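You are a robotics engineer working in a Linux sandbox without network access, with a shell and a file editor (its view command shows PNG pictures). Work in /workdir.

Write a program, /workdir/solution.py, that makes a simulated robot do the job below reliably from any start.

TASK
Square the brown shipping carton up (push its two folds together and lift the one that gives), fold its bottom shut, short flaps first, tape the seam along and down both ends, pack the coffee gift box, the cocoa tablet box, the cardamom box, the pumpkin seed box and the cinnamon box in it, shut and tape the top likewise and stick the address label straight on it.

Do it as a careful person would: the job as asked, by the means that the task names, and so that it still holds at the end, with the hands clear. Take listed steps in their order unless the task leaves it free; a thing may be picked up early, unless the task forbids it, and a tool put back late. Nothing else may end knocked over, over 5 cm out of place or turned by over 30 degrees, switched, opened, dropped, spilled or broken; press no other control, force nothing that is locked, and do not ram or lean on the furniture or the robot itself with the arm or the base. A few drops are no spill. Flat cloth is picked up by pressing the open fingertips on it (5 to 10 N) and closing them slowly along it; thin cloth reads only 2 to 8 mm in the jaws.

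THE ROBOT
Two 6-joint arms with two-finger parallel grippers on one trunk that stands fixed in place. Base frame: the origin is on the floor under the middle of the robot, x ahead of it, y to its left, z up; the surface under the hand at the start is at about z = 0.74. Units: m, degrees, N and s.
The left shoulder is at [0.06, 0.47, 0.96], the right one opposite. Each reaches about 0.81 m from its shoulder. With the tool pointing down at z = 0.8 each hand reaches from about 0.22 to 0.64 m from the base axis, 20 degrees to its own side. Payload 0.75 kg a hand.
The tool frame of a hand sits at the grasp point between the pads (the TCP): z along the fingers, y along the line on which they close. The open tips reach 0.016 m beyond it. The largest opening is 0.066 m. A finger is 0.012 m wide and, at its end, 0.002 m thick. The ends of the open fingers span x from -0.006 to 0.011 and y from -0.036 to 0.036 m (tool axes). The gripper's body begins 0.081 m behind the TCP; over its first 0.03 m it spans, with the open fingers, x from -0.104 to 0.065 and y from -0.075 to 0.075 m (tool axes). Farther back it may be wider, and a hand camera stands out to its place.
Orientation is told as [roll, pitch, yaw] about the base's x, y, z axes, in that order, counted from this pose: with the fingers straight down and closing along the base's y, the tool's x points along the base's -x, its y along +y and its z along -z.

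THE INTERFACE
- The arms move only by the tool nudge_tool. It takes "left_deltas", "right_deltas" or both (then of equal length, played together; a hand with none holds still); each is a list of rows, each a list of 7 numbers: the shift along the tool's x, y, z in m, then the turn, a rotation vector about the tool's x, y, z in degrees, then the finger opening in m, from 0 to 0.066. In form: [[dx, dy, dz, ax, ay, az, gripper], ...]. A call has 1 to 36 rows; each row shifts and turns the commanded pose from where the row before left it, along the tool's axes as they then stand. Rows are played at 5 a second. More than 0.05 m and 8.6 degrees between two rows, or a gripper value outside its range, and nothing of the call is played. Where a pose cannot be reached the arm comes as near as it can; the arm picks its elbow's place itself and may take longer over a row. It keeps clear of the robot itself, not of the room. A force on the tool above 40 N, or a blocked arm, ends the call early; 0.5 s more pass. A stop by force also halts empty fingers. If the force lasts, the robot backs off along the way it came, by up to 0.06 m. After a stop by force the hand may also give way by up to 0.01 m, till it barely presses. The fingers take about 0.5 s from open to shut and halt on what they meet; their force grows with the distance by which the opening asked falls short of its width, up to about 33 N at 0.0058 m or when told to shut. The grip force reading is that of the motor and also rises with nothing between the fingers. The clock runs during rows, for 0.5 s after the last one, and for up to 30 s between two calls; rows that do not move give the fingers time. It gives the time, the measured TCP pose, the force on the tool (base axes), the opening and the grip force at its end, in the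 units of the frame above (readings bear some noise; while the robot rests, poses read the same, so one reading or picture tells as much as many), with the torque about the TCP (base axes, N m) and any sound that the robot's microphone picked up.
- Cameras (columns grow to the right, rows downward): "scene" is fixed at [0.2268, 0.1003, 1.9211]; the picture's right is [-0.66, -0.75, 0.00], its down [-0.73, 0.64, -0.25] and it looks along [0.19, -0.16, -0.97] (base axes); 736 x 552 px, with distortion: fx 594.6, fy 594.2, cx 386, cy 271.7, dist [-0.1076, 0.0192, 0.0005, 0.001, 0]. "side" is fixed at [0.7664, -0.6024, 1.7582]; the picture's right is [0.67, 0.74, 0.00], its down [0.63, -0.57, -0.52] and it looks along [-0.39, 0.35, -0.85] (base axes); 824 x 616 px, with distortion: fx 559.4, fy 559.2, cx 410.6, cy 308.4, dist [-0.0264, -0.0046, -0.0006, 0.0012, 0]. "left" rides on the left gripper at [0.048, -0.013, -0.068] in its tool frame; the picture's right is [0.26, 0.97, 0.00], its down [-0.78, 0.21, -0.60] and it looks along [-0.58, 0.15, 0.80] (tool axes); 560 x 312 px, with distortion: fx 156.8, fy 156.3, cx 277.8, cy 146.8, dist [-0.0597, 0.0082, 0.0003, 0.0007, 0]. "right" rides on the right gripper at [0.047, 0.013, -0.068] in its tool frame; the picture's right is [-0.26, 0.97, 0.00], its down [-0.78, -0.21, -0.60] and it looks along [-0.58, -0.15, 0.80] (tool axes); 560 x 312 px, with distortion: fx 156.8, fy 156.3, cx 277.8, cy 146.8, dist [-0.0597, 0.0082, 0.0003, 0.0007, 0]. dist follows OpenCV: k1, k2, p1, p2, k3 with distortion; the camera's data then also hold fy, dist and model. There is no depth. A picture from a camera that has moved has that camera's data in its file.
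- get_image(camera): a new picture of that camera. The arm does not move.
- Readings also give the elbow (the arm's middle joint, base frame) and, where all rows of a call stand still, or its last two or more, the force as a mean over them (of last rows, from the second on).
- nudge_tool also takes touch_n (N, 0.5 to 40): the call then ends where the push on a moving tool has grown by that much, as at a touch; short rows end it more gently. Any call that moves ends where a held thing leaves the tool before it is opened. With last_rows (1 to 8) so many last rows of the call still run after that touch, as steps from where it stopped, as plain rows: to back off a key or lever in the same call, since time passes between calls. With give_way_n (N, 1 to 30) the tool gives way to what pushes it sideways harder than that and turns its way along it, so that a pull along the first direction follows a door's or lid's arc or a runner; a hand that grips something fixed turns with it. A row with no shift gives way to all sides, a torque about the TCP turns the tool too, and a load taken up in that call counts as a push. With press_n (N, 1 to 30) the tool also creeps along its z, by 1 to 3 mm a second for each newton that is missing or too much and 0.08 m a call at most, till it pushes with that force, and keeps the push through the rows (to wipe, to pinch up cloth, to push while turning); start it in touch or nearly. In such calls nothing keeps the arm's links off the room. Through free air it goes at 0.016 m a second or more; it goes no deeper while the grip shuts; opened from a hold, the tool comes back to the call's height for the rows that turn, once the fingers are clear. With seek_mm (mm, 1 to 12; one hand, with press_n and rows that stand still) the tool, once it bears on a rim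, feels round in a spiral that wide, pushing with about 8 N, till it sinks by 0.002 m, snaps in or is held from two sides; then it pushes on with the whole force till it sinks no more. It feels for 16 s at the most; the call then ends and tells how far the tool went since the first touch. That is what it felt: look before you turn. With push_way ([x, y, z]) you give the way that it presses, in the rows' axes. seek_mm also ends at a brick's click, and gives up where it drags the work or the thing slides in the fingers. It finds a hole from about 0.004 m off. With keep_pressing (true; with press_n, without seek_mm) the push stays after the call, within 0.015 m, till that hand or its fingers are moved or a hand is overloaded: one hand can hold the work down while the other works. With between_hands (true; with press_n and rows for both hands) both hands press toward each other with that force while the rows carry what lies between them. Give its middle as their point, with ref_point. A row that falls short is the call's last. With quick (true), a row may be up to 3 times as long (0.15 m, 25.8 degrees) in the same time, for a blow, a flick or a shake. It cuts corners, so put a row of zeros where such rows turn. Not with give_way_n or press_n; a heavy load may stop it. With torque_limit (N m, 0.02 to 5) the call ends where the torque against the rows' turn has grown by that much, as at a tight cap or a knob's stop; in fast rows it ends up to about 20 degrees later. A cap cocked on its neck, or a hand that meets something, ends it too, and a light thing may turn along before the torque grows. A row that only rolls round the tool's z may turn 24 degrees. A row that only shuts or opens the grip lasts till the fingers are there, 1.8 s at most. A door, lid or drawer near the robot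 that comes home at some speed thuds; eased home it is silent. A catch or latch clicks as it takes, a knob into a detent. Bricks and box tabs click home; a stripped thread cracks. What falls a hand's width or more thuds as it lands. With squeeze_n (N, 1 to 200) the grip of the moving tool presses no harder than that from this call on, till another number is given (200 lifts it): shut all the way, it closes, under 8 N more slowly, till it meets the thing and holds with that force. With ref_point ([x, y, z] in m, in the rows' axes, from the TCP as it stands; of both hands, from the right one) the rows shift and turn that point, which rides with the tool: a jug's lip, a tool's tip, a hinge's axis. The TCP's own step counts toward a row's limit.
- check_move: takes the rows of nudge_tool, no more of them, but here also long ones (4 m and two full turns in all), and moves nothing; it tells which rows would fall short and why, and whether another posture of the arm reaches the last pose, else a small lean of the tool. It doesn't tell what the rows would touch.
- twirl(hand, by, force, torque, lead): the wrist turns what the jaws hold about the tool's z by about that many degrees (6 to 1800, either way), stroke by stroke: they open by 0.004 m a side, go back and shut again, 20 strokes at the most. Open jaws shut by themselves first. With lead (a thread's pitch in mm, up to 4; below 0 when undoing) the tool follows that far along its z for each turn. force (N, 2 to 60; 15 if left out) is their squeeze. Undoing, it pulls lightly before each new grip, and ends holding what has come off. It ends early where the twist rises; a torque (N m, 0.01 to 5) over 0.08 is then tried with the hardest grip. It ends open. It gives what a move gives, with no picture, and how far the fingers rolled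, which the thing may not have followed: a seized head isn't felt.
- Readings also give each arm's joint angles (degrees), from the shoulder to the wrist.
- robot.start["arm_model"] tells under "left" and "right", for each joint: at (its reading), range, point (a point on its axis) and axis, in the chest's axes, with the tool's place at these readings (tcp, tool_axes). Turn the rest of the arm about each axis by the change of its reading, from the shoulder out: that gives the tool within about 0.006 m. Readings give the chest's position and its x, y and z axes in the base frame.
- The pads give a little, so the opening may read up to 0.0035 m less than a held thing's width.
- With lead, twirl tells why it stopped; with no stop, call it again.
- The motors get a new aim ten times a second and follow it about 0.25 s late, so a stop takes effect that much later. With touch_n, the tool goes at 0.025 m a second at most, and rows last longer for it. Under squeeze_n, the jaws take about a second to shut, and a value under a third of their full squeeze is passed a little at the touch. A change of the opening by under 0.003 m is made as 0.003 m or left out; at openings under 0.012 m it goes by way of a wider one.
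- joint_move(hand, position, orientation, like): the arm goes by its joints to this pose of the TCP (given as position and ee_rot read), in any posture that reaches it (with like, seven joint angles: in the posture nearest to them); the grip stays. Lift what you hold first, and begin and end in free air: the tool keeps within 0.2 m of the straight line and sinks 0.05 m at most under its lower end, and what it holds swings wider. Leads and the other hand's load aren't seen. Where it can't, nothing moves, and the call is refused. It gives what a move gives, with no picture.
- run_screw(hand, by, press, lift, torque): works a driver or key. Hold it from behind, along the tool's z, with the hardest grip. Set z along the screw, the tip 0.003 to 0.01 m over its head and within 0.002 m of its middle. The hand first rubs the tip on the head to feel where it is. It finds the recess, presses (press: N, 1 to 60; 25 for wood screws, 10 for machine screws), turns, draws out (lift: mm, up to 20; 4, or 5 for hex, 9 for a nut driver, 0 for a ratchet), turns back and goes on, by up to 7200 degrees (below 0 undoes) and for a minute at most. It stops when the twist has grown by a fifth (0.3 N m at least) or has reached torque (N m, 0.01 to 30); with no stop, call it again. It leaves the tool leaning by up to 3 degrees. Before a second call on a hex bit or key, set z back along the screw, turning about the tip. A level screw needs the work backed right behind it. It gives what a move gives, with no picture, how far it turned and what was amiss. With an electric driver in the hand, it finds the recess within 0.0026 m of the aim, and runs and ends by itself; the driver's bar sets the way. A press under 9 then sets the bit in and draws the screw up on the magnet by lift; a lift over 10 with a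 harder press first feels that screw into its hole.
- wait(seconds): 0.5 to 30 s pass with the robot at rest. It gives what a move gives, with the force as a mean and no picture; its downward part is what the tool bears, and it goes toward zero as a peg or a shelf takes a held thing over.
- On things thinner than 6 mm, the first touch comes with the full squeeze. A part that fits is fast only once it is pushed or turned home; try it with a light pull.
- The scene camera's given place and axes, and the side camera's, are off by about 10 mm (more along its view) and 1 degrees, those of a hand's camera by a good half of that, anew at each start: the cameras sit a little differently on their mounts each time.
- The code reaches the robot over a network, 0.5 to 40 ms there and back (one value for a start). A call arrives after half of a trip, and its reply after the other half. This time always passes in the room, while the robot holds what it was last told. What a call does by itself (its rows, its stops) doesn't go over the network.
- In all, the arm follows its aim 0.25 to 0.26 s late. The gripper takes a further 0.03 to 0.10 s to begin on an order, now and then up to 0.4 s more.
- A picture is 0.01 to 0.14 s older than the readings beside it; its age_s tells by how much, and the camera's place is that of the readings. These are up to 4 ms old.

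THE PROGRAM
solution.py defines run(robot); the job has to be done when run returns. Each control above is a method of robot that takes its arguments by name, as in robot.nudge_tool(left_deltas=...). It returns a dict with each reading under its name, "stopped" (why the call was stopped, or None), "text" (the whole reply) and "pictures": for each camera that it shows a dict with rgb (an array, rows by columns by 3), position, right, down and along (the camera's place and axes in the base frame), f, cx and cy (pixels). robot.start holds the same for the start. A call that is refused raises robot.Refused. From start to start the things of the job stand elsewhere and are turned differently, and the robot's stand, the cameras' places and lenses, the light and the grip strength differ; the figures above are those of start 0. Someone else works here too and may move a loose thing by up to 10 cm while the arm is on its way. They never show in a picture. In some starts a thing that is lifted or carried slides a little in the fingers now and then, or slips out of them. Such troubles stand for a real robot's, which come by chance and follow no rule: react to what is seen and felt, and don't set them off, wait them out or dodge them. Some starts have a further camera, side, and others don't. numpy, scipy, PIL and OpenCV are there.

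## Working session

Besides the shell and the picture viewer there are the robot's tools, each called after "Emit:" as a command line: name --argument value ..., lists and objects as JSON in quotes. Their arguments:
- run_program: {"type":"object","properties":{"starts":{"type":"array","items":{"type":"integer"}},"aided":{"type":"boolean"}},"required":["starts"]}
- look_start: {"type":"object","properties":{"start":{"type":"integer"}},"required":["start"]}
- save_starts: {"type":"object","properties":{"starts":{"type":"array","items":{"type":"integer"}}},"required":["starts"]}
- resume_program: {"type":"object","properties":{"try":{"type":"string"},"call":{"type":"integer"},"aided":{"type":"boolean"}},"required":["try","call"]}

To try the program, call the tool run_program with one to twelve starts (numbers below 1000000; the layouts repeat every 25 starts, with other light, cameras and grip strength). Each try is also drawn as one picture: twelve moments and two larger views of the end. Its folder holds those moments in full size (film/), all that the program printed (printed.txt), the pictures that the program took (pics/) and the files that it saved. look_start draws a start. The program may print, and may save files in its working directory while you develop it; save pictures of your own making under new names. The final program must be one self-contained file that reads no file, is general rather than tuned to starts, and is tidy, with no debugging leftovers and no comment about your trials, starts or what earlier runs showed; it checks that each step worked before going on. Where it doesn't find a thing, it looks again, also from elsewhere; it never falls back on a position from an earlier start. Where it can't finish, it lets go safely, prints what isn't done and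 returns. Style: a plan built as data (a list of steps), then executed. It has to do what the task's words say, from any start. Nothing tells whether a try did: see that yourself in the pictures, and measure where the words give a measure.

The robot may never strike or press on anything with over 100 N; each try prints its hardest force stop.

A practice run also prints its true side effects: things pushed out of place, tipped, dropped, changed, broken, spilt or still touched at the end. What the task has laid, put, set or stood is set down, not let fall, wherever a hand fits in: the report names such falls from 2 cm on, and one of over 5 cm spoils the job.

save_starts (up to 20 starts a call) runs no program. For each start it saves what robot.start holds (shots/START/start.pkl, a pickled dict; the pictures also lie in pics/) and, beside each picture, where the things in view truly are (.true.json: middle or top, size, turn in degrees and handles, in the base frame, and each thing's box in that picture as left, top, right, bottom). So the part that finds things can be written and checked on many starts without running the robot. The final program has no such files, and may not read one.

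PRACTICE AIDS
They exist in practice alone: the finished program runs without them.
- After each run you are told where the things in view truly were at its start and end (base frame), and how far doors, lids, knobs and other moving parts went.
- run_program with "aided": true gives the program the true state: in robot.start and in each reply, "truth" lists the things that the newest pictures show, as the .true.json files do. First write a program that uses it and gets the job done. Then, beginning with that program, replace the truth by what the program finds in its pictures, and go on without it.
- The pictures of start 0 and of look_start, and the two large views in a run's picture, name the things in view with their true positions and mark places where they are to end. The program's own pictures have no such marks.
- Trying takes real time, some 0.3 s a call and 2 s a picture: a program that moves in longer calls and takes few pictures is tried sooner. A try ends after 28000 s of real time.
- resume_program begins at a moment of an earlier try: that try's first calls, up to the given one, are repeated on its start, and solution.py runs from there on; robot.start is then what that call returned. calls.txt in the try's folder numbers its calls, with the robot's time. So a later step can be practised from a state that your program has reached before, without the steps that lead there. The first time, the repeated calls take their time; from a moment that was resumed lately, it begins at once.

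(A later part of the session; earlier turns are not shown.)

```bash
cd /workdir && cat src/z_plan.py && cat src/b_motion.py
```

```text
# --------------------------------------------------------------------------- after a mishap

def withdraw(job, arm):
    """Lift a hand clear of the carton; one that carries nothing is opened and drawn back first."""
    if job.taken and job.taken.arm is arm:
        lowest = roller_of(arm.pose)[2] - 0.04 if job.taken.name == "tape gun" else arm.tips[2]
    else:
        job.rig.grip(**{arm.side: min(arm.gap + 0.025, OPEN)})
        job.rig.move_one(arm, backed(arm.goal, 0.025), step=0.008)
        lowest = arm.tips[2]
    job.rig.move_one(arm, shifted(arm.goal, max(1.02 - lowest, 0) * Z), step=0.012)


def put_back(job):
    """Lay down what a hand still holds where it was taken."""
    if not job.taken:
        return
    arm, name, pose = job.taken
    if name == "tape gun" and holds_gun(arm):
        put_gun_back(job)
    elif name == "address label" or arm.gap > 0.01:
        job.rig.swing_one(arm, shifted(pose, 0.12 * Z, 0))
        job.rig.move_one(arm, pose._replace(gap=0), step=0.008)
        job.rig.move_one(arm, [pose, backed(pose, 0.06), shifted(backed(pose, 0.06), 0.1 * Z)], step=0.008)
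    job.taken = None
    arm.trim[:] = 0


def park(job):
    job.rig.swing(*(None if job.taken and job.taken.arm is arm else PARKED for arm in job.rig.arms.values()))


def let_go(job):
    """Get both hands empty and out of the way, as far as that can be done."""
    rig = job.rig
    moves = [partial(withdraw, job, arm) for arm in rig.arms.values() if norm(arm.goal_q - PARKED.q) > 1]
    for move in moves + [partial(put_back, job), partial(park, job)]:
        try:
            move()
        except (Trouble, rig.robot.Refused) as trouble:
            print("While letting go:", trouble)


def review(job):
    """Find out afresh where the carton is and how its flaps stand."""
    require(not job.taken, "a hand is not empty")
    site = job.site
    if site.level == LYING:
        shapes = [Carton(site._replace(opening=angle), wall_doubt=6) for angle in (2, 12, 24)] + [Carton(FIRST_SITE, wall_doubt=12)]
    else:
        shapes = [Carton(site, flaps, 8, 8) for flaps in (UP, (10, 10, 40, 40), (10, 10, 90, 90), SHUT)]
    job.inspect(*shapes, far=0.18, turn=44)
    job.rig.swing(PARKED, PARKED)


# --------------------------------------------------------------------------- the plan

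ATTEMPTS = 4
PACKING_SITE = Site(vec(0.4, 0, 0), 157, ON_BOTTOM)
SLOTS = {"coffee gift box": Slot(-0.056, -0.038, 0, 22, (23, -17)),
         "cocoa tablet box": Slot(0.056, -0.038, 0, 22, (0,)),
         "cardamom box": Slot(0.045, 0.036, 0, 20, (6,)),
         "pumpkin seed box": Slot(-0.052, 0.036, 0, 20, (23, -20)),
         "cinnamon box": Slot(-0.052, 0.03, 0.032, 16, (21, -20))}
TAPING = [take_gun, tape_far_end, tape_seam, tape_near_end, put_gun_back, check_tape]

# Each stage begins and ends with empty hands. After a mishap it begins anew, and steps that are done pass by themselves.
PLAN = [("find the things", [survey]),
        ("square the carton up", [make_room, open_carton, stand_carton_up, square_carton]),
        ("fold the bottom's short flaps", [fold_bottom_short_flaps]),
        ("shut and tape the bottom", [partial(move_carton, site=WORK_SITE), fold_long_flaps, *TAPING]),
        ("turn the carton over", [partial(roll_carton, site=Site(vec(0.4, -0.025, 0), 162, ON_END), grip=(-0.025, 0.012)),
                                  partial(roll_carton, site=PACKING_SITE, grip=(-0.036, 0.025)),
                                  partial(move_carton, site=PACKING_SITE)]),
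        *((f"pack the {name}", [partial(pack_box, name=name, slot=slot)]) for name, slot in SLOTS.items()),
        ("shut and tape the top", [partial(move_carton, site=WORK_SITE._replace(level=ON_BOTTOM)),
                                   partial(fold_top_short_flaps, along=0.06), partial(fold_long_flaps, along=0.06), *TAPING]),
        ("stick the label on", [take_label, stick_label]),
        ("rub the label on", [rub_label])]


def carry_out(job, steps):
    """Go through the steps of a stage, anew after each mishap; returns whether they have all worked."""
    for attempt in range(ATTEMPTS):
        try:
            if attempt and survey not in steps:
                review(job)
            for step in steps:
                step(job)
            return True
        except Exception as trouble:
            print("Trouble:", trouble)
            let_go(job)
    return False


def run(robot):
    job = Job(robot)
    for index, (_, steps) in enumerate(PLAN):
        if not carry_out(job, steps):
            print("Not done:", "; ".join(name for name, _ in PLAN[index:]))
            return
    print("The carton is packed, taped and labelled.")


# --------------------------------------------------------------------------- arms

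SIDES = ("left", "right")
JOINT_MIN = vec(-175, -104, 2, -175, -105, -175)
JOINT_MAX = vec(175, 70, 178, 175, 126, 175)
ELBOW = vec(0.06, 0, 0.3)  # from the shoulder, with the upper arm upright
FOREARM = 0.3
HAND = 0.1997  # from the wrist to the tool's centre point
REACH = 0.565  # the wrist is kept this near to the shoulder
FRICTION = vec(0.15, 0.8, 0.36, 0.12, 0.17, 0.2)  # how far each joint trails its command
SAG_WRIST = vec(0, 2.7, 0.8, 0, 0, 0)  # how far it sags for each metre of lever to the wrist
SAG_HAND = vec(0, 0.7, 1.0, 1.8, 1.5, 0)  # and from there to the fingers
GIVE = vec(0.32, 0.32, 0.17, 0.72, 0.3, 3)  # how far it gives for each newton metre
ROWS_PER_CALL = 36
Posture = namedtuple("Posture", "q gap", defaults=(OPEN,))
PARKED = Posture((-30, -40, 120, 0, 90, 0))  # out of the scene camera's view of the table


def hand_blocks(gap):
    """Fingers, then the body of a hand, in the tool's axes."""
    fingers = [span((-wide, way * gap / 2, start), (wide, way * (gap / 2 + thick), end)) for way in (1, -1)
               for wide, thick, start, end in ((0.011, 0.008, 0, TIP), (0.019, 0.018, -0.025, 0), (0.029, 0.028, -0.08, -0.025))]
    return np.array(fingers + [span((-0.025, -0.075, -0.107), (0.025, 0.075, -0.081)),
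                               span((-0.113, -0.023, -0.145), (-0.04, 0.023, -0.098)),
                               span((0.03, -0.03, -0.1), (0.065, 0.03, -0.075)),
                               span((-0.045, -0.03, -0.235), (0.035, 0.03, -0.1))])


def hand_at(pose):
    return placed(hand_blocks(pose.gap), pose.p, pose.R)


def link_block(start, end, across, half):
    return block((start + end) / 2, aim(end - start, y=across), (half, half, norm(end - start) / 2 + half))


class Arm:
    """One arm: its kinematics, its readings and what it has been told."""

    def __init__(self, side):
        self.side = side
        self.sign = 1 if side == "right" else -1
        self.shoulder = vec(0.06, -0.47 * self.sign, 0.96)
        self.offsets = Guess([0] * 6, [1.5, 1, 1.5, 2.5, 2.5, 2.5])  # of the joints from their readings
        self.seat = Guess([0] * 6, [0.007, 0.007, 0.004, 0.25, 0.25, 0.01])  # shift and tilt of the shoulder
        self.mount = Guess([0] * 6, [0.004, 0.004, 0.006, 0.6, 0.6, 0.6])  # shift and turn of the hand camera
        self.told = self.q = self.gap = self.squeeze = None  # as read
        self.goal_q = self.goal_gap = None  # where it is meant to be
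        self.sent = None  # the commanded pose that brings it there
        self.way = np.zeros(6)  # in which sense each joint moved last
        self.trim = np.zeros(6)  # what a load adds to the joints' sag
        self.adrift = False  # whether the robot's command may differ from the one sent

    def read(self, reply):
        angles = Rotation.from_euler("xyz", reply[self.side + "_ee_rot"], degrees=True)
        self.told = Pose(vec(*reply[self.side + "_position"]), angles.as_matrix() @ DOWN)
        self.q = np.delete(vec(*reply[self.side + "_joint angles"]), 2)
        self.gap, self.squeeze = reply[self.side + "_finger_gap"], reply[self.side + "_grip_force"]

    @property
    def pose(self):
        return self.corrected(self.told, self.q)

    @property
    def goal(self):
        return self.pose_at(self.goal_q, self.goal_gap)

    @property
    def tips(self):
        return self.pose.p + TIP * self.pose.R[:, 2]

    @property
    def lag(self):
        """How far the tool stands off its goal, which is how hard it presses."""
        return self.pose.p - self.goal.p

    def ideal(self, q):
        """Elbow, wrist and tool points from the shoulder, the tool's axes and the joints' axes of a faultless arm."""
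        s = self.sign
        turret = rot_z(s * q[0])
        forearm = turret @ rot_y(q[1] + q[2])
        twisted = forearm @ rot_z(s * q[3])
        R = twisted @ rot_y(q[4]) @ rot_z(s * q[5])
        elbow = turret @ rot_y(q[1]) @ ELBOW
        wrist = elbow + FOREARM * forearm[:, 2]
        axes = np.array([s * Z, turret[:, 1], turret[:, 1], s * forearm[:, 2], twisted[:, 1], s * R[:, 2]])
        return np.array([elbow, wrist, wrist + HAND * R[:, 2]]), R, axes

    def links(self, q):
        """Elbow, wrist and tool points and the tool's axes when the joints read q."""
        points, R, _ = self.ideal(q + self.offsets.value)
        tilt = rotation(self.seat.value[3:])
        return points @ tilt.T + self.shoulder + self.seat.value[:3], tilt @ R

    def pose_at(self, q, gap=None):
        points, R = self.links(q)
        return Pose(points[2], R, gap)

    def corrected(self, told, q):
        (points, R, _), real = self.ideal(q), self.pose_at(q)
        return Pose(real.p + told.p - self.shoulder - points[2], real.R @ R.T @ told.R)

    def blocks(self, q, gap):
        """The hand's blocks, then forearm and upper arm."""
        (elbow, wrist, tool), R = self.links(q)
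        across = heading(self.sign * q[0] + 90)
        return np.vstack([hand_at(Pose(tool, R, gap)),
                          [link_block(elbow, wrist, across, 0.033), link_block(self.shoulder, elbow, across, 0.04)]])

    def reach(self, pose):
        return norm(pose.p - HAND * pose.R[:, 2] - self.shoulder - self.seat.value[:3])

    def strain(self, pose):
        return max(self.reach(pose) - REACH, 0)

    def eased(self, pose):
        """The pose, leaned about its fingertips as far toward the shoulder as it takes to reach it."""
        if self.reach(pose) <= REACH:
            return pose
        fingers, length = pose.R[:, 2], HAND + TIP
        tips = pose.p + TIP * fingers
        ray = tips - self.shoulder - self.seat.value[:3]
        most = np.arccos(min((ray @ ray + length ** 2 - REACH ** 2) / (2 * norm(ray) * length), 1))
        lean = np.degrees(np.arccos(fingers @ unit(ray)) - most)
        return tips_at(tips, rotation(lean * unit(np.cross(fingers, ray))) @ pose.R, pose.gap)

    def joints_for(self, pose, near=None):
        """Joint readings for the pose, with the wrist nearest to near or least twisted; None if it is too far away."""
        s, tilt = self.sign, rotation(self.seat.value[3:])
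        w = (pose.p - HAND * pose.R[:, 2] - self.shoulder - self.seat.value[:3]) @ tilt
        upper, slant = norm(ELBOW), np.degrees(np.arctan2(ELBOW[0], ELBOW[2]))
        c = (w @ w - upper ** 2 - FOREARM ** 2) / (2 * upper * FOREARM)
        if abs(c) > 1:
            return None
        bend = np.degrees(np.arccos(c))
        lean = np.degrees(np.arctan2(np.hypot(w[0], w[1]), w[2])
                          - np.arctan2(FOREARM * sin(bend), upper + FOREARM * c))
        M = (tilt @ rot_z(yaw_of(w)) @ rot_y(lean + bend)).T @ pose.R
        twist, roll = yaw_of(M[:, 2]), yaw_of((-M[2, 0], M[2, 1]))
        pitch = np.degrees(np.arccos(np.clip(M[2, 2], -1, 1)))
        arm = (s * yaw_of(w), lean - slant, bend + slant)
        both = (vec(*arm, s * twist, pitch, s * roll), vec(*arm, s * twist + 180, -pitch, s * roll + 180))
        return min((wrap(q - self.offsets.value) for q in both),
                   key=lambda q: abs(q[3]) + 10 * max(-35 - q[4], 0) if near is None else np.abs(wrap(q - near))[3:].sum())

    def along_line(self, start, end, q, count):
        """Joint readings from q on, in so many steps along the straight way between two poses."""
        angles = [q]
        for share in np.arange(1, count + 1) / count:
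            angles.append(self.joints_for(between(start, end, share), angles[-1]))
            require(within_limits(angles[-1]), f"the {self.side} arm cannot follow the way to {end.p.round(2)}")
        return np.array(angles)

    def ways_along(self, path):
        """With the wrist bent either way: how far the joints keep off their limits along the poses, and the first posture."""
        path = [self.eased(pose) for pose in path]
        q = self.joints_for(path[0])
        for angles in ([q], [self.joints_for(path[0], wrap(q + (0, 0, 0, 180, -2 * q[4], 180)))]):
            for pose in path[1:]:
                angles.append(angles[-1] + wrap(self.joints_for(pose, angles[-1]) - angles[-1]))
            yield np.minimum(angles - JOINT_MIN, JOINT_MAX - angles)[:, 3:].min(), Posture(tuple(angles[0]), path[0].gap)

    def start_of(self, path):
        return max(self.ways_along(path))[1]

    def pushing(self, pose, force):
        """The pose to aim at so that the fingertips push with that force when they are held in the pose."""
        q = self.joints_for(self.eased(pose), self.goal_q)
        (elbow, wrist, tool), R, axes = self.ideal(q)
        levers = tool + TIP * R[:, 2] - np.array([0 * Z, 0 * Z, elbow, wrist, wrist, wrist])
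        return self.pose_at(q + GIVE * (np.cross(axes, levers) @ force), pose.gap)

    def command_for(self, q, way):
        """The pose to command so that the soft joints come to rest at q."""
        (elbow, wrist, tool), _, axes = self.ideal(q)
        hubs = np.array([0 * Z, 0 * Z, elbow, wrist, wrist, wrist])
        lift = SAG_WRIST * np.cross(axes, wrist - hubs)[:, 2] + SAG_HAND * np.cross(axes, tool - wrist)[:, 2]
        points, R, _ = self.ideal(np.clip(q + lift + FRICTION * way + self.trim, JOINT_MIN + 0.5, JOINT_MAX - 0.5))
        return Pose(self.shoulder + points[2], R)

    def row_to(self, q, gap):
        """The next row of a nudge, which takes the arm on to the joint angles q."""
        self.way = np.clip(self.way + (q - self.goal_q) / 0.15, -1, 1)
        self.goal_q, self.goal_gap = q, gap
        new, old = self.command_for(q, self.way), self.sent
        shift, turn = old.R.T @ (new.p - old.p), rotvec(old.R.T @ new.R)
        shift *= min(1, 0.049 / max(norm(shift), 1e-9))
        turn *= min(1, 8.5 / max(norm(turn), 1e-9))
        self.sent = Pose(old.p + old.R @ shift, old.R @ rotation(turn))
        return [*map(float, shift), *map(float, turn), float(np.clip(gap, 0, OPEN))]

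    def rest_where_it_is(self, gap, stopped=True):
        """A hand that was stopped is commanded to the pose at which it stands; the other one keeps the command that holds it."""
        self.goal_q, self.goal_gap, self.adrift = self.q, gap, True
        self.sent = self.told if stopped else self.command_for(self.q, self.way)


def within_limits(q):
    return q is not None and bool((q > JOINT_MIN).all() and (q < JOINT_MAX).all())


class Rig:
    """Moves both arms along paths of poses."""

    def __init__(self, robot):
        self.robot = robot
        self.arms = {side: Arm(side) for side in SIDES}
        self.left, self.right = self.arms.values()
        self.sounds = []
        for arm in self.arms.values():
            arm.read(robot.start)
            arm.rest_where_it_is(OPEN)

    def call(self, name, **arguments):
        reply = getattr(self.robot, name)(**arguments)
        if "left_position" in reply:
            for arm in self.arms.values():
                arm.read(reply)
        for heard in re.findall(r"heard: (.*)", reply["text"]):
            self.sounds += re.findall(r"\w+", heard)
        for side in re.findall(r"(left|right) hand out of reach", reply["text"]):
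            self.arms[side].adrift = True
        return reply

    def anchor(self, side):
        """Tell an arm in free air its pose outright, as rows only ever add to the pose commanded before."""
        arm = self.arms[side]
        if arm.adrift or np.abs(arm.goal_q - arm.q).max() > 8:
            pose = arm.command_for(arm.goal_q, arm.way)
            angles = Rotation.from_matrix(pose.R @ DOWN).as_euler("xyz", degrees=True)
            try:
                self.call("joint_move", hand=side, position=pose.p.tolist(), orientation=angles.tolist(),
                          like=np.insert(arm.goal_q, 2, 0).tolist())
                arm.sent, arm.adrift = pose, False
            except self.robot.Refused:
                pass

    def leap(self, arm, posture):
        """Go to a posture through a straight wrist, where rows would leave open which way it bends."""
        arm.goal_q = vec(*posture.q)
        self.anchor(arm.side)
        require(np.abs(arm.goal_q - arm.q).max() < 15, f"the {arm.side} arm has not come to its posture")

    def plan(self, paths, step, turn, by_joints):
        """Joint angles and finger openings, row by row, for paths that both arms follow together."""
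        rows = {side: [] for side in paths}
        here = {side: (self.arms[side].goal, self.arms[side].goal_q) for side in paths}
        for index in range(max(map(len, paths.values()))):
            legs, count = {}, 1
            for side, path in paths.items():
                arm, (start, q0) = self.arms[side], here[side]
                end = path[min(index, len(path) - 1)]
                if isinstance(end, Posture):
                    end, q1 = arm.pose_at(vec(*end.q), end.gap), vec(*end.q)
                else:
                    end = arm.eased(Pose(*(old if new is None else new for old, new in zip(start, end))))
                    q1 = arm.joints_for(end)
                require(not by_joints or within_limits(q1), f"the {side} arm cannot reach {end.p.round(2)}")
                samples = [arm.pose_at(q) for q in np.linspace(q0, q1, 13)] if by_joints else [start, end]
                pace = max(max(norm(b.p - a.p) / step, norm(rotvec(a.R.T @ b.R)) / turn)
                           for a, b in zip(samples, samples[1:]))
                count = max(count, int(np.ceil(max(pace * (len(samples) - 1), by_joints and np.abs(q1 - q0).max() / 12))))
                legs[side] = start, end, q0, q1
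            for count in (count, 2 * count, 3 * count):
                parts = {side: np.linspace(q0, q1, count + 1) if by_joints else self.arms[side].along_line(start, end, q0, count)
                         for side, (start, end, q0, q1) in legs.items()}
                fastest = max(np.abs(np.diff(part, axis=0)).max() for part in parts.values())
                if fastest < 16:
                    break
            require(fastest < 60, "a wrist cannot follow its way")
            for side, (_, end, _, _) in legs.items():
                rows[side] += [(q, end.gap) for q in parts[side][1:]]
                here[side] = end, parts[side][-1]
        return rows

    def play(self, rows):
        """Play planned rows; returns why the robot stopped, or None."""
        while len(next(iter(rows.values()))):
            deltas = {side + "_deltas": [self.arms[side].row_to(*row) for row in part[:ROWS_PER_CALL]]
                      for side, part in rows.items()}
            stopped, done = self.call("nudge_tool", **deltas)["stopped"], ROWS_PER_CALL
            if stopped:
                at = re.search(r"row (\d+)", stopped)
                done = min(int(at.group(1)) if at else done, len(next(iter(deltas.values()))))
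                for side, part in rows.items():
                    self.arms[side].rest_where_it_is(part[max(done - 1, 0)][1], f"({side} hand)" in stopped or len(rows) == 1)
                if "left the tool" not in stopped:
                    return stopped
                rows = {side: part[:done] + part[max(done - 1, 0):] for side, part in rows.items()}
            rows = {side: part[done:] for side, part in rows.items()}
        return None

    def move(self, left=None, right=None, step=0.025, turn=6, rest=1, by_joints=False):
        """Move to a pose or through a list of poses, by at most step and turn a row, and rest some rows."""
        paths = {side: path if isinstance(path, list) else [path]
                 for side, path in zip(SIDES, (left, right)) if path is not None}
        rows = self.plan(paths, step, turn, by_joints)
        return self.play({side: part + part[-1:] * rest for side, part in rows.items()})

    def swing(self, left=None, right=None):
        """Move through free air by the joints."""
        stopped = self.move(left, right, step=0.04, turn=8, rest=2, by_joints=True)
        require(not stopped, f"an arm was stopped on its way: {stopped}")
        for side, path in zip(SIDES, (left, right)):
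            if path is not None:
                self.anchor(side)

    def move_one(self, arm, path, **pace):
        return self.move(**{arm.side: path}, **pace)

    def swing_one(self, arm, path):
        self.swing(**{arm.side: path})

    def follow(self, pairs, **pace):
        """Move both hands through a list of pairs of poses."""
        return self.move(*map(list, zip(*pairs)), **pace)

    def back_off(self, distance, gap=None):
        self.move(*(backed(arm.goal, distance, gap) for arm in self.arms.values()))

    def grip(self, rest=4, **gaps):
        self.move(**{side: Pose(None, None, gap) for side, gap in gaps.items()}, rest=rest)

    def settle(self, *sides, tries=2):
        """In free air, take out what the arms stand off their goals."""
        for side in sides or SIDES:
            self.anchor(side)
        for _ in range(tries):
            rows = {}
            for side in sides or SIDES:
                arm = self.arms[side]
                error = arm.goal_q - arm.q
                if norm(arm.lag) > 0.0015 or np.abs(error[3:]).max() > 0.7:
                    arm.trim = np.clip(arm.trim + error, -4, 4)
                    arm.way = np.where(np.abs(error) > 0.12, np.sign(error), arm.way)
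                    rows[side] = [(arm.goal_q, arm.goal_gap)] * 2
            if rows:
                self.play(rows)
```

```bash
cd /workdir && ls -d runs/121_* && cat tools/gunhand.py && cat tools/calls.py && cat tools/brief.py && cat tools/res.sh tools/full.sh
```

```text
runs/121_start3003
runs/121_start3004
runs/121_start3006
runs/121_start3009
runs/121_start3010
runs/121_start3014
runs/121_start3015
runs/121_start3016
runs/121_start3018
runs/121_start3020
runs/121_start3022
runs/121_start3023
"""python tools/gunhand.py run from to: the gun in the hand, call by call"""
import sys
exec(open('/workdir/dev/h.py').read())
run,a,b=sys.argv[1],int(sys.argv[2]),int(sys.argv[3])
D.record=False; D.out=sys.stdout
restore(None,run,max(m[0] for m in loadall('/workdir/runs/%s/marks.pkl'%run) if m[0]<a)); job=D.job
for n,k,r in loadall('/workdir/runs/%s/replies.pkl'%run):
    if not r or n>b or n<a-30: continue
    take(r)
    if 'left_position' not in r: continue
    for arm in job.rig.arms.values(): arm.read(r)
    if n<a: continue
    ro,G=truegun(); P=job.rig.right.pose; C=ct(); site=job.site; M=np.array([site.along,site.across,Z])
    if ro is None: continue
    print(n,k[:5],'hand',mm((ro-P.p)@P.R),'turn',rotvec(P.R.T@G@DOWN@rot_z(180)).round().astype(int),'gap',job.rig.right.gap,'roller',mm(M@(ro-site.centre)-Z*site.level),'tcp',mm(M@(P.p-site.centre))[:2],'z',np.degrees(M@P.R[:,2])[[0,2]].round().astype(int),*( ['slid',mm(M@(C['c']-site.centre))[:2],'%.0f'%wrap(yaw_of(C['R'][:,1])-site.yaw,180),*['%.0f'%v for k_,v in sorted(C['fl'].items()) if k_[0] in 'fb' and v>20]] if C else []),'L',mm(M@(job.rig.left.tips-site.centre)-Z*site.level),*re.findall(r'heard: (.*)',r['text']),(r.get('stopped') or '')[:40])
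"""python tools/calls.py run from to [thing...]: tips, forces and truth per call"""
exec(open('/workdir/dev/h.py').read())
run=os.path.basename(glob.glob('/workdir/runs/%s*'%sys.argv[1])[0]); a,b=map(int,sys.argv[2:4]); D.record=False; D.out=sys.stdout
n0=max(m[0] for m in loadall('/workdir/runs/%s/marks.pkl'%run) if m[0]<=a); restore(None,run,n0); job=D.job
for n,k,r in loadall('/workdir/runs/%s/replies.pkl'%run):
    if not(n0<n<=b and r): continue
    take(r)
    if n<a or 'left_position' not in r: continue
    o=[]
    for arm in job.rig.arms.values(): arm.read(r); o+=['|',mm(arm.tips),'F',vec(*r[arm.side+'_contact_force']).round().astype(int),'%.4f'%arm.gap]
    for name in sys.argv[4:]:
        if name=='carton': C=ct(); o+=['th %.0f'%C['th'],mm(C['t']),'%.0f tilt %.0f'%(yaw_of(C['R'][:,0]),np.degrees(np.arccos(np.abs(C['R'][2]).max())))] if C else []; continue
        for key,t in D.truth.items():
            if name in key: o+=[mm(mine(t['centre'])),t['yaw'],t.get('tilt')]
    print(n,k[:5],*o,r.get('stopped') or '')
"""python tools/brief.py run [context lines]"""
import sys,glob,re,os
ctx=int(sys.argv[2]) if len(sys.argv)>2 else 6
for d in sorted(sum((glob.glob('/workdir/runs/%s*'%r) for r in sys.argv[1].split(',')),[]),key=lambda d:(d.split('_')[0],int(d.split('start')[-1]))):
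    if not os.path.exists(d+'/log.txt'): print(d,'no log'); continue
    L=[re.sub(r' +',' ',l.rstrip().replace('np.float64','').replace(' tilt=0','')).replace('[ ','[') for l in open(d+'/log.txt')]
    print('==',os.path.basename(d)); step=''; ev=[]; shown=-1
    for i,l in enumerate(L):
        if l.startswith('MARK'): step=l.split()[2]; at=l.split()[1]
        elif l.startswith(('TROUBLE','CRASH')):
            if ev: print('  ','; '.join(ev)); ev=[]
            print('  @',step,at)
            for x in L[max(i-ctx,shown+1):i+(12 if l[0]=='C' else 2)]:
                if not x.startswith('MARK'): print('    ',x[:165])
            shown=i+1
        elif l.startswith(('STOP','REFUSED','REACH')) or l.startswith('SND') and not(l.endswith('snap') and 'tape' in step): ev.append('%s:%s'%(step,re.sub(r'stopped in |the force on the tool passed its limit at|\(the read.*','',l)[:70]))
        elif l.startswith(('PRINT Not','PRINT The','PRINT While')): ev.append(l[6:50])
        elif l.startswith('lid') and float(l.split()[-1])<.85 and int(l.split()[1])>9: ev.append(l[:12])
        elif l.startswith(' confirm') and 'hand' in l and float(l.split()[-1])<.68: ev.append(l)
        elif l.startswith(' orange') and min(map(float,l[l.index('[')+1:l.index(']')].split()))<.11: ev.append(l)
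        elif l.startswith('label'): ev.append(re.sub(r'(\.\d\d)\d+',r'\1',l))
    print('  ','; '.join(ev),'| last',step)
#!/bin/bash
# res.sh run call upto [most]
printf "exec(open('/workdir/dev/h.py').read())\ndef run(robot): drive(robot,('$1',$2),'$3',${4:-1})\n" > /workdir/solution.py
#!/bin/bash
printf "exec(open('/workdir/dev/h.py').read())\ndef run(robot): drive(robot,most=${1:-3})\n" > /workdir/solution.py
```

```bash
cd /workdir && for s in 3014 3020 3023; do d=$(ls -d runs/121_*$s*); echo == $d; grep -n "MARK\|inhand\|hand:" $d/log.txt | tail -40 | cut -c1-200; done 2>&1 | head -120
```

```text
== runs/121_start3014
66:MARK 136 tape_far_end
78:MARK 149 tape_seam
87:MARK 159 tape_near_end
98:MARK 169 put_gun_back
102:MARK 181 check_tape
108:MARK 186 roll_carton
120:MARK 200 roll_carton
132:MARK 213 move_carton
136:MARK 225 pack_box_coff
149:MARK 243 pack_box_coco
162:MARK 260 pack_box_card
176:MARK 286 pack_box_pump
189:MARK 306 pack_box_cinn
202:MARK 324 move_carton
206:MARK 336 fold_top_short_flaps
219:MARK 351 fold_long_flaps
226:MARK 361 take_gun
235:MARK 379 tape_far_end
247:MARK 392 tape_seam
256:MARK 402 tape_near_end
268:MARK 412 put_gun_back
275:MARK 421 let_go
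277:MARK 423 review
284:MARK 428 move_carton
286:MARK 428 fold_top_short_flaps
288:MARK 428 fold_long_flaps
295:MARK 440 take_gun
311:MARK 468 let_go
313:MARK 475 review
320:MARK 480 move_carton
322:MARK 480 fold_top_short_flaps
324:MARK 480 fold_long_flaps
331:MARK 492 take_gun
347:MARK 519 let_go
349:MARK 526 review
356:MARK 531 move_carton
358:MARK 531 fold_top_short_flaps
360:MARK 531 fold_long_flaps
367:MARK 543 take_gun
383:MARK 570 let_go
== runs/121_start3020
46:MARK 92 move_carton
50:MARK 104 fold_long_flaps
57:MARK 116 take_gun
66:MARK 134 tape_far_end
78:MARK 147 tape_seam
87:MARK 157 tape_near_end
100:MARK 169 put_gun_back
104:MARK 180 check_tape
110:MARK 185 roll_carton
122:MARK 198 roll_carton
134:MARK 212 move_carton
138:MARK 225 pack_box_coff
151:MARK 242 pack_box_coco
160:MARK 254 let_go
162:MARK 260 review
168:MARK 265 pack_box_coco
181:MARK 286 pack_box_card
195:MARK 311 pack_box_pump
208:MARK 331 pack_box_cinn
221:MARK 350 move_carton
225:MARK 363 fold_top_short_flaps
238:MARK 378 fold_long_flaps
245:MARK 389 take_gun
254:MARK 408 tape_far_end
266:MARK 422 tape_seam
275:MARK 432 tape_near_end
286:MARK 442 put_gun_back
293:MARK 450 let_go
295:MARK 452 review
302:MARK 457 move_carton
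304:MARK 457 fold_top_short_flaps
306:MARK 457 fold_long_flaps
313:MARK 469 take_gun
329:MARK 494 let_go
331:MARK 501 review
338:MARK 506 move_carton
340:MARK 506 fold_top_short_flaps
342:MARK 506 fold_long_flaps
349:MARK 518 take_gun
365:MARK 543 let_go
== runs/121_start3023
66:MARK 132 tape_far_end
78:MARK 145 tape_seam
87:MARK 155 tape_near_end
100:MARK 167 put_gun_back
104:MARK 180 check_tape
110:MARK 185 roll_carton
122:MARK 198 roll_carton
134:MARK 212 move_carton
136:MARK 212 pack_box_coff
149:MARK 229 pack_box_coco
162:MARK 248 pack_box_card
175:MARK 265 pack_box_pump
188:MARK 283 pack_box_cinn
201:MARK 299 move_carton
205:MARK 312 fold_top_short_flaps
218:MARK 327 fold_long_flaps
225:MARK 338 take_gun
234:MARK 356 tape_far_end
246:MARK 370 tape_seam
255:MARK 380 tape_near_end
267:MARK 390 put_gun_back
274:MARK 398 let_go
276:MARK 400 review
282:MARK 405 move_carton
284:MARK 405 fold_top_short_flaps
286:MARK 405 fold_long_flaps
293:MARK 417 take_gun
309:MARK 442 let_go
311:MARK 449 review
317:MARK 454 move_carton
319:MARK 454 fold_top_short_flaps
321:MARK 454 fold_long_flaps
328:MARK 466 take_gun
344:MARK 489 let_go
346:MARK 496 review
352:MARK 501 move_carton
354:MARK 501 fold_top_short_flaps
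```

```bash
cd /workdir && python tools/gunhand.py 121_start3014 408 420 | cut -c1-200; echo; python tools/gunhand.py 121_start3014 165 178 | cut -c1-200;  echo; python tools/gunhand.py 121_start3020 439 448 | cut -c1-200; echo; python tools/gunhand.py 121_start3023 387 397 | cut -c1-200
```

```text
408 nudge hand [173  78  -8] turn [ 0  3 15] gap 0.0257 roller [138 -10   5] tcp [260  -6] z [ 2 -1] slid [-2  0] 0 90 90 90 L [11 63 54] 
409 nudge hand [172  79  -7] turn [ 0  3 15] gap 0.0261 roller [137  -8   5] tcp [240  -4] z [ 2 -1] slid [-2  0] 0 90 90 90 L [11 63 54] 
410 nudge hand [173  78  -7] turn [ 0  3 15] gap 0.0261 roller [137  -8   4] tcp [224  -4] z [2 0] slid [-2  0] 0 90 90 90 L [11 63 54] snap 
411 nudge hand [173  78  -5] turn [ 0  3 14] gap 0.0257 roller [195  -6  95] tcp [247  -3] z [1 0] slid [-2  0] 0 90 90 90 L [11 63 54] 
412 nudge hand [173  78  -6] turn [ 0  3 14] gap 0.0257 roller [195  -6  96] tcp [248  -3] z [1 0] slid [-2  0] 0 90 90 90 L [ 56 107 126] 
413 nudge hand [174  78  -5] turn [ 0  2 14] gap 0.0257 roller [196  -4  98] tcp [248  -2] z [1 0] slid [-2  0] 0 90 90 L [413 472 278] 
414 nudge hand [185  49   2] turn [0 1 5] gap 0.0228 roller [ -10 -114  262] tcp [ -26 -116] z [0 0] slid [-2  0] 0 90 90 L [414 471 277] 
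415 nudge hand [188  34   1] turn [0 0 0] gap 0.0218 roller [-208 -136  144] tcp [-232 -173] z [-43   2] slid [-2 -1] 0 90 90 L [414 471 277] 
416 joint hand [187  38  -2] turn [0 1 1] gap 0.0218 roller [-203 -126  400] tcp [-237 -160] z [-41   0] slid [-2 -1] 0 90 90 L [415 471 277] 
417 nudge hand [ 222   14 -138] turn [-29  20 127] gap 0.0 roller [-300 -408   53] tcp [-174 -314] z [21  1] slid [-2 -1] 0 90 L [415 470 277] thud, thud stopped in row 34 (right hand): the held
418 nudge hand [ 179   14 -136] turn [-25  16 131] gap 0.0 roller [-299 -406   53] tcp [-170 -321] z [26  0] slid [-2  0] 0 90 90 90 L [415 470 277] 
419 joint hand [ 174   10 -136] turn [-24  16 131] gap 0.0 roller [-299 -406   53] tcp [-170 -321] z [26  0] slid [-2  0] 0 90 90 90 L [415 470 277] 
420 nudge hand [ 171   -2 -142] turn [-23  16 129] gap 0.0 roller [-299 -406   53] tcp [-164 -320] z [27  0] slid [-2  0] 0 90 90 90 L [415 470 277] 

165 nudge hand [177  76   8] turn [ 0 -2 14] gap 0.0257 roller [137  12   3] tcp [261  12] z [ 0 -2] slid [-3  0] 0 90 90 L [16 66 55] 
166 nudge hand [177  76   7] turn [ 0 -1 14] gap 0.0257 roller [136  11   4] tcp [240  11] z [ 0 -1] slid [-3  0] 0 90 90 L [16 66 55] 
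167 nudge hand [176  77   7] turn [ 0 -2 14] gap 0.0257 roller [138  13   2] tcp [224  11] z [ 1 -1] slid [-3  0] 0 90 90 L [16 66 55] snap 
168 nudge hand [177  77   8] turn [ 0 -2 14] gap 0.0257 roller [196  16  93] tcp [249  13] z [ 0 -1] slid [-3  0] 0 90 90 L [16 66 55] 
169 nudge hand [177  77   9] turn [ 0 -2 14] gap 0.0257 roller [196  18  95] tcp [249  13] z [ 0 -1] slid [-2  2] 0 90 90 L [ 61 109 124] 
170 nudge hand [177  78   8] turn [ 0 -2 14] gap 0.0257 roller [197  17  97] tcp [250  13] z [ 0 -1] slid [-2  2] -0 90 90 L [399 497 192] 
171 nudge hand [186  50   8] turn [ 0 -2  5] gap 0.0228 roller [ -17 -112  178] tcp [ -34 -121] z [0 0] slid [-2  2] 0 90 90 L [399 496 192] 
172 nudge hand [193  33  -2] turn [0 0 0] gap 0.0218 roller [-193 -182   56] tcp [-216 -220] z [-45   2] slid [-3  2] 0 90 90 L [399 496 191] 
173 joint hand [194  33  -1] turn [ 0  0 -1] gap 0.0218 roller [-194 -172  307] tcp [-222 -206] z [-44   0] slid [-3  2] 0 90 90 L [399 496 191] 
174 nudge hand [193  28  -1] turn [0 1 0] gap 0.0218 roller [-202 -336  -63] tcp [-145 -358] z [24  0] slid [-3  2] 0 90 90 L [400 496 191] 
175 nudge hand [194  27  -1] turn [ 0  1 -1] gap 0.0218 roller [-203 -336  -64] tcp [-145 -358] z [24  0] slid [-3  2] 0 90 90 L [400 496 191] 
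176 nudge hand [193  26  -2] turn [ 0  1 -1] gap 0.0218 roller [-201 -334  -62] tcp [-142 -358] z [25  0] slid [-3  2] 0 90 90 L [400 496 191] 
177 nudge hand [197  27 -10] turn [ 0  2 -1] gap 0.0218 roller [-297 -248 -107] tcp [-113 -299] z [ 15 -55] slid [-3  2] 0 90 90 L [400 495 191] 
178 nudge hand [198  29  -4] turn [0 0 0] gap 0.0218 roller [-296 -247 -108] tcp [-105 -301] z [  1 -57] slid [-3  2] 0 90 L [400 495 191] 

439 nudge hand [180  55   1] turn [0 0 8] gap 0.0235 roller [136 -11  11] tcp [241  -8] z [-1 -2] slid [-2  0] -0 90 90 90 L [12 61 55] 
440 nudge hand [179  55   0] turn [0 1 8] gap 0.0235 roller [137 -12   9] tcp [226  -8] z [ 0 -2] slid [-2  0] -0 90 90 90 L [12 61 55] snap 
441 nudge hand [179  56   1] turn [0 0 7] gap 0.0235 roller [191 -13 100] tcp [249  -7] z [-1 -2] slid [-2  0] -0 90 90 90 L [12 61 55] 
442 nudge hand [180  56  -1] turn [0 1 8] gap 0.0235 roller [192 -13 100] tcp [249  -7] z [-1 -2] slid [-2  0] -0 90 90 90 L [ 57 105 120] 
443 nudge hand [179  57   1] turn [0 0 8] gap 0.0235 roller [193 -10 103] tcp [249  -7] z [-1 -2] slid [-2  0] -0 90 90 90 L [427 471 271] 
444 nudge hand [183  42   3] turn [0 0 2] gap 0.0221 roller [ -17 -117  266] tcp [ -26 -120] z [0 0] slid [-2  0] -0 90 90 L [428 471 271] 
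445 nudge hand [ 236 -110    6] turn [  0   0 115] gap 0.0 roller [-305 -233   89] tcp [-217 -145] z [-41  -2] slid [-2  0] -0 90 90 90 L [428 471 270] thud stopped in row 17 (right hand): the held
446 nudge hand [ 238 -112    2] turn [  0   0 115] gap 0.0 roller [-305 -233   89] tcp [-216 -144] z [-40  -1] slid [-2  0] -0 90 90 90 L [428 471 270] 
447 joint hand [498 -82   8] turn [ -2   2 115] gap 0.0 roller [-305 -234   89] tcp [-230 -144] z [-42  -2] slid [-2  0] -0 90 90 90 L [428 471 270] 
448 nudge hand [205 -99 -37] turn [ 93 -31 134] gap 0.0 roller [-329 -206   78] tcp [-148 -271] z [28  0] slid [-2  0] -0 90 90 90 L [428 471 270] 

387 nudge hand [171  83   1] turn [ 0  0 17] gap 0.0264 roller [135 -11   6] tcp [240  -8] z [-2 -1] slid [-3  1] -0 90 90 90 L [ 5 67 57] 
388 nudge hand [170  84   1] turn [ 0  1 17] gap 0.0264 roller [139 -10   5] tcp [225  -7] z [-2 -1] slid [-3  1] -0 90 90 90 L [ 5 67 57] snap 
389 nudge hand [174  77   2] turn [ 0  0 14] gap 0.0256 roller [192 -12 101] tcp [251  -8] z [-2 -2] slid [-3  1] -0 90 90 90 L [ 5 67 57] 
390 nudge hand [174  77   4] turn [ 0  0 15] gap 0.0256 roller [192  -9 102] tcp [251  -7] z [-2 -2] slid [-3  1] -0 90 90 90 L [ 53 110 122] 
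391 nudge hand [174  78   3] turn [ 0  0 15] gap 0.0256 roller [192  -9 104] tcp [251  -7] z [-2 -1] slid [-3  1] -0 90 90 L [314 575 274] 
392 nudge hand [188  34   9] turn [ 0 -1  1] gap 0.0219 roller [ -23 -110  262] tcp [ -25 -119] z [0 0] slid [-3  1] -0 90 90 L [314 575 274] 
393 nudge hand [188  35  10] turn [ 0 -2  1] gap 0.0219 roller [-175 -149  137] tcp [-184 -189] z [-50   0] slid [-3  1] -0 90 90 90 L [315 575 273] 
394 joint hand [188  38  11] turn [ 0 -2  1] gap 0.0219 roller [-175 -140  392] tcp [-191 -179] z [-49  -1] slid [-3  1] -0 90 90 90 L [315 575 273] 
395 nudge hand [239 -34  18] turn [ -8   5 134] gap 0.0 roller [-226 -316   89] tcp [-101 -346] z [3 1] slid [-3  1] -0 90 L [315 574 273] thud stopped in row 33 (right hand): the held
396 nudge hand [178 -59  36] turn [ -1   1 140] gap 0.0 roller [-225 -314   89] tcp [ -93 -376] z [9 0] slid [-3  1] -0 90 90 L [315 574 273] 
397 joint hand [174 -63  36] turn [ -1   1 140] gap 0.0 roller [-225 -314   89] tcp [ -93 -377] z [10  0] slid [-3  1] -0 90 90 L [315 574 273] 
```

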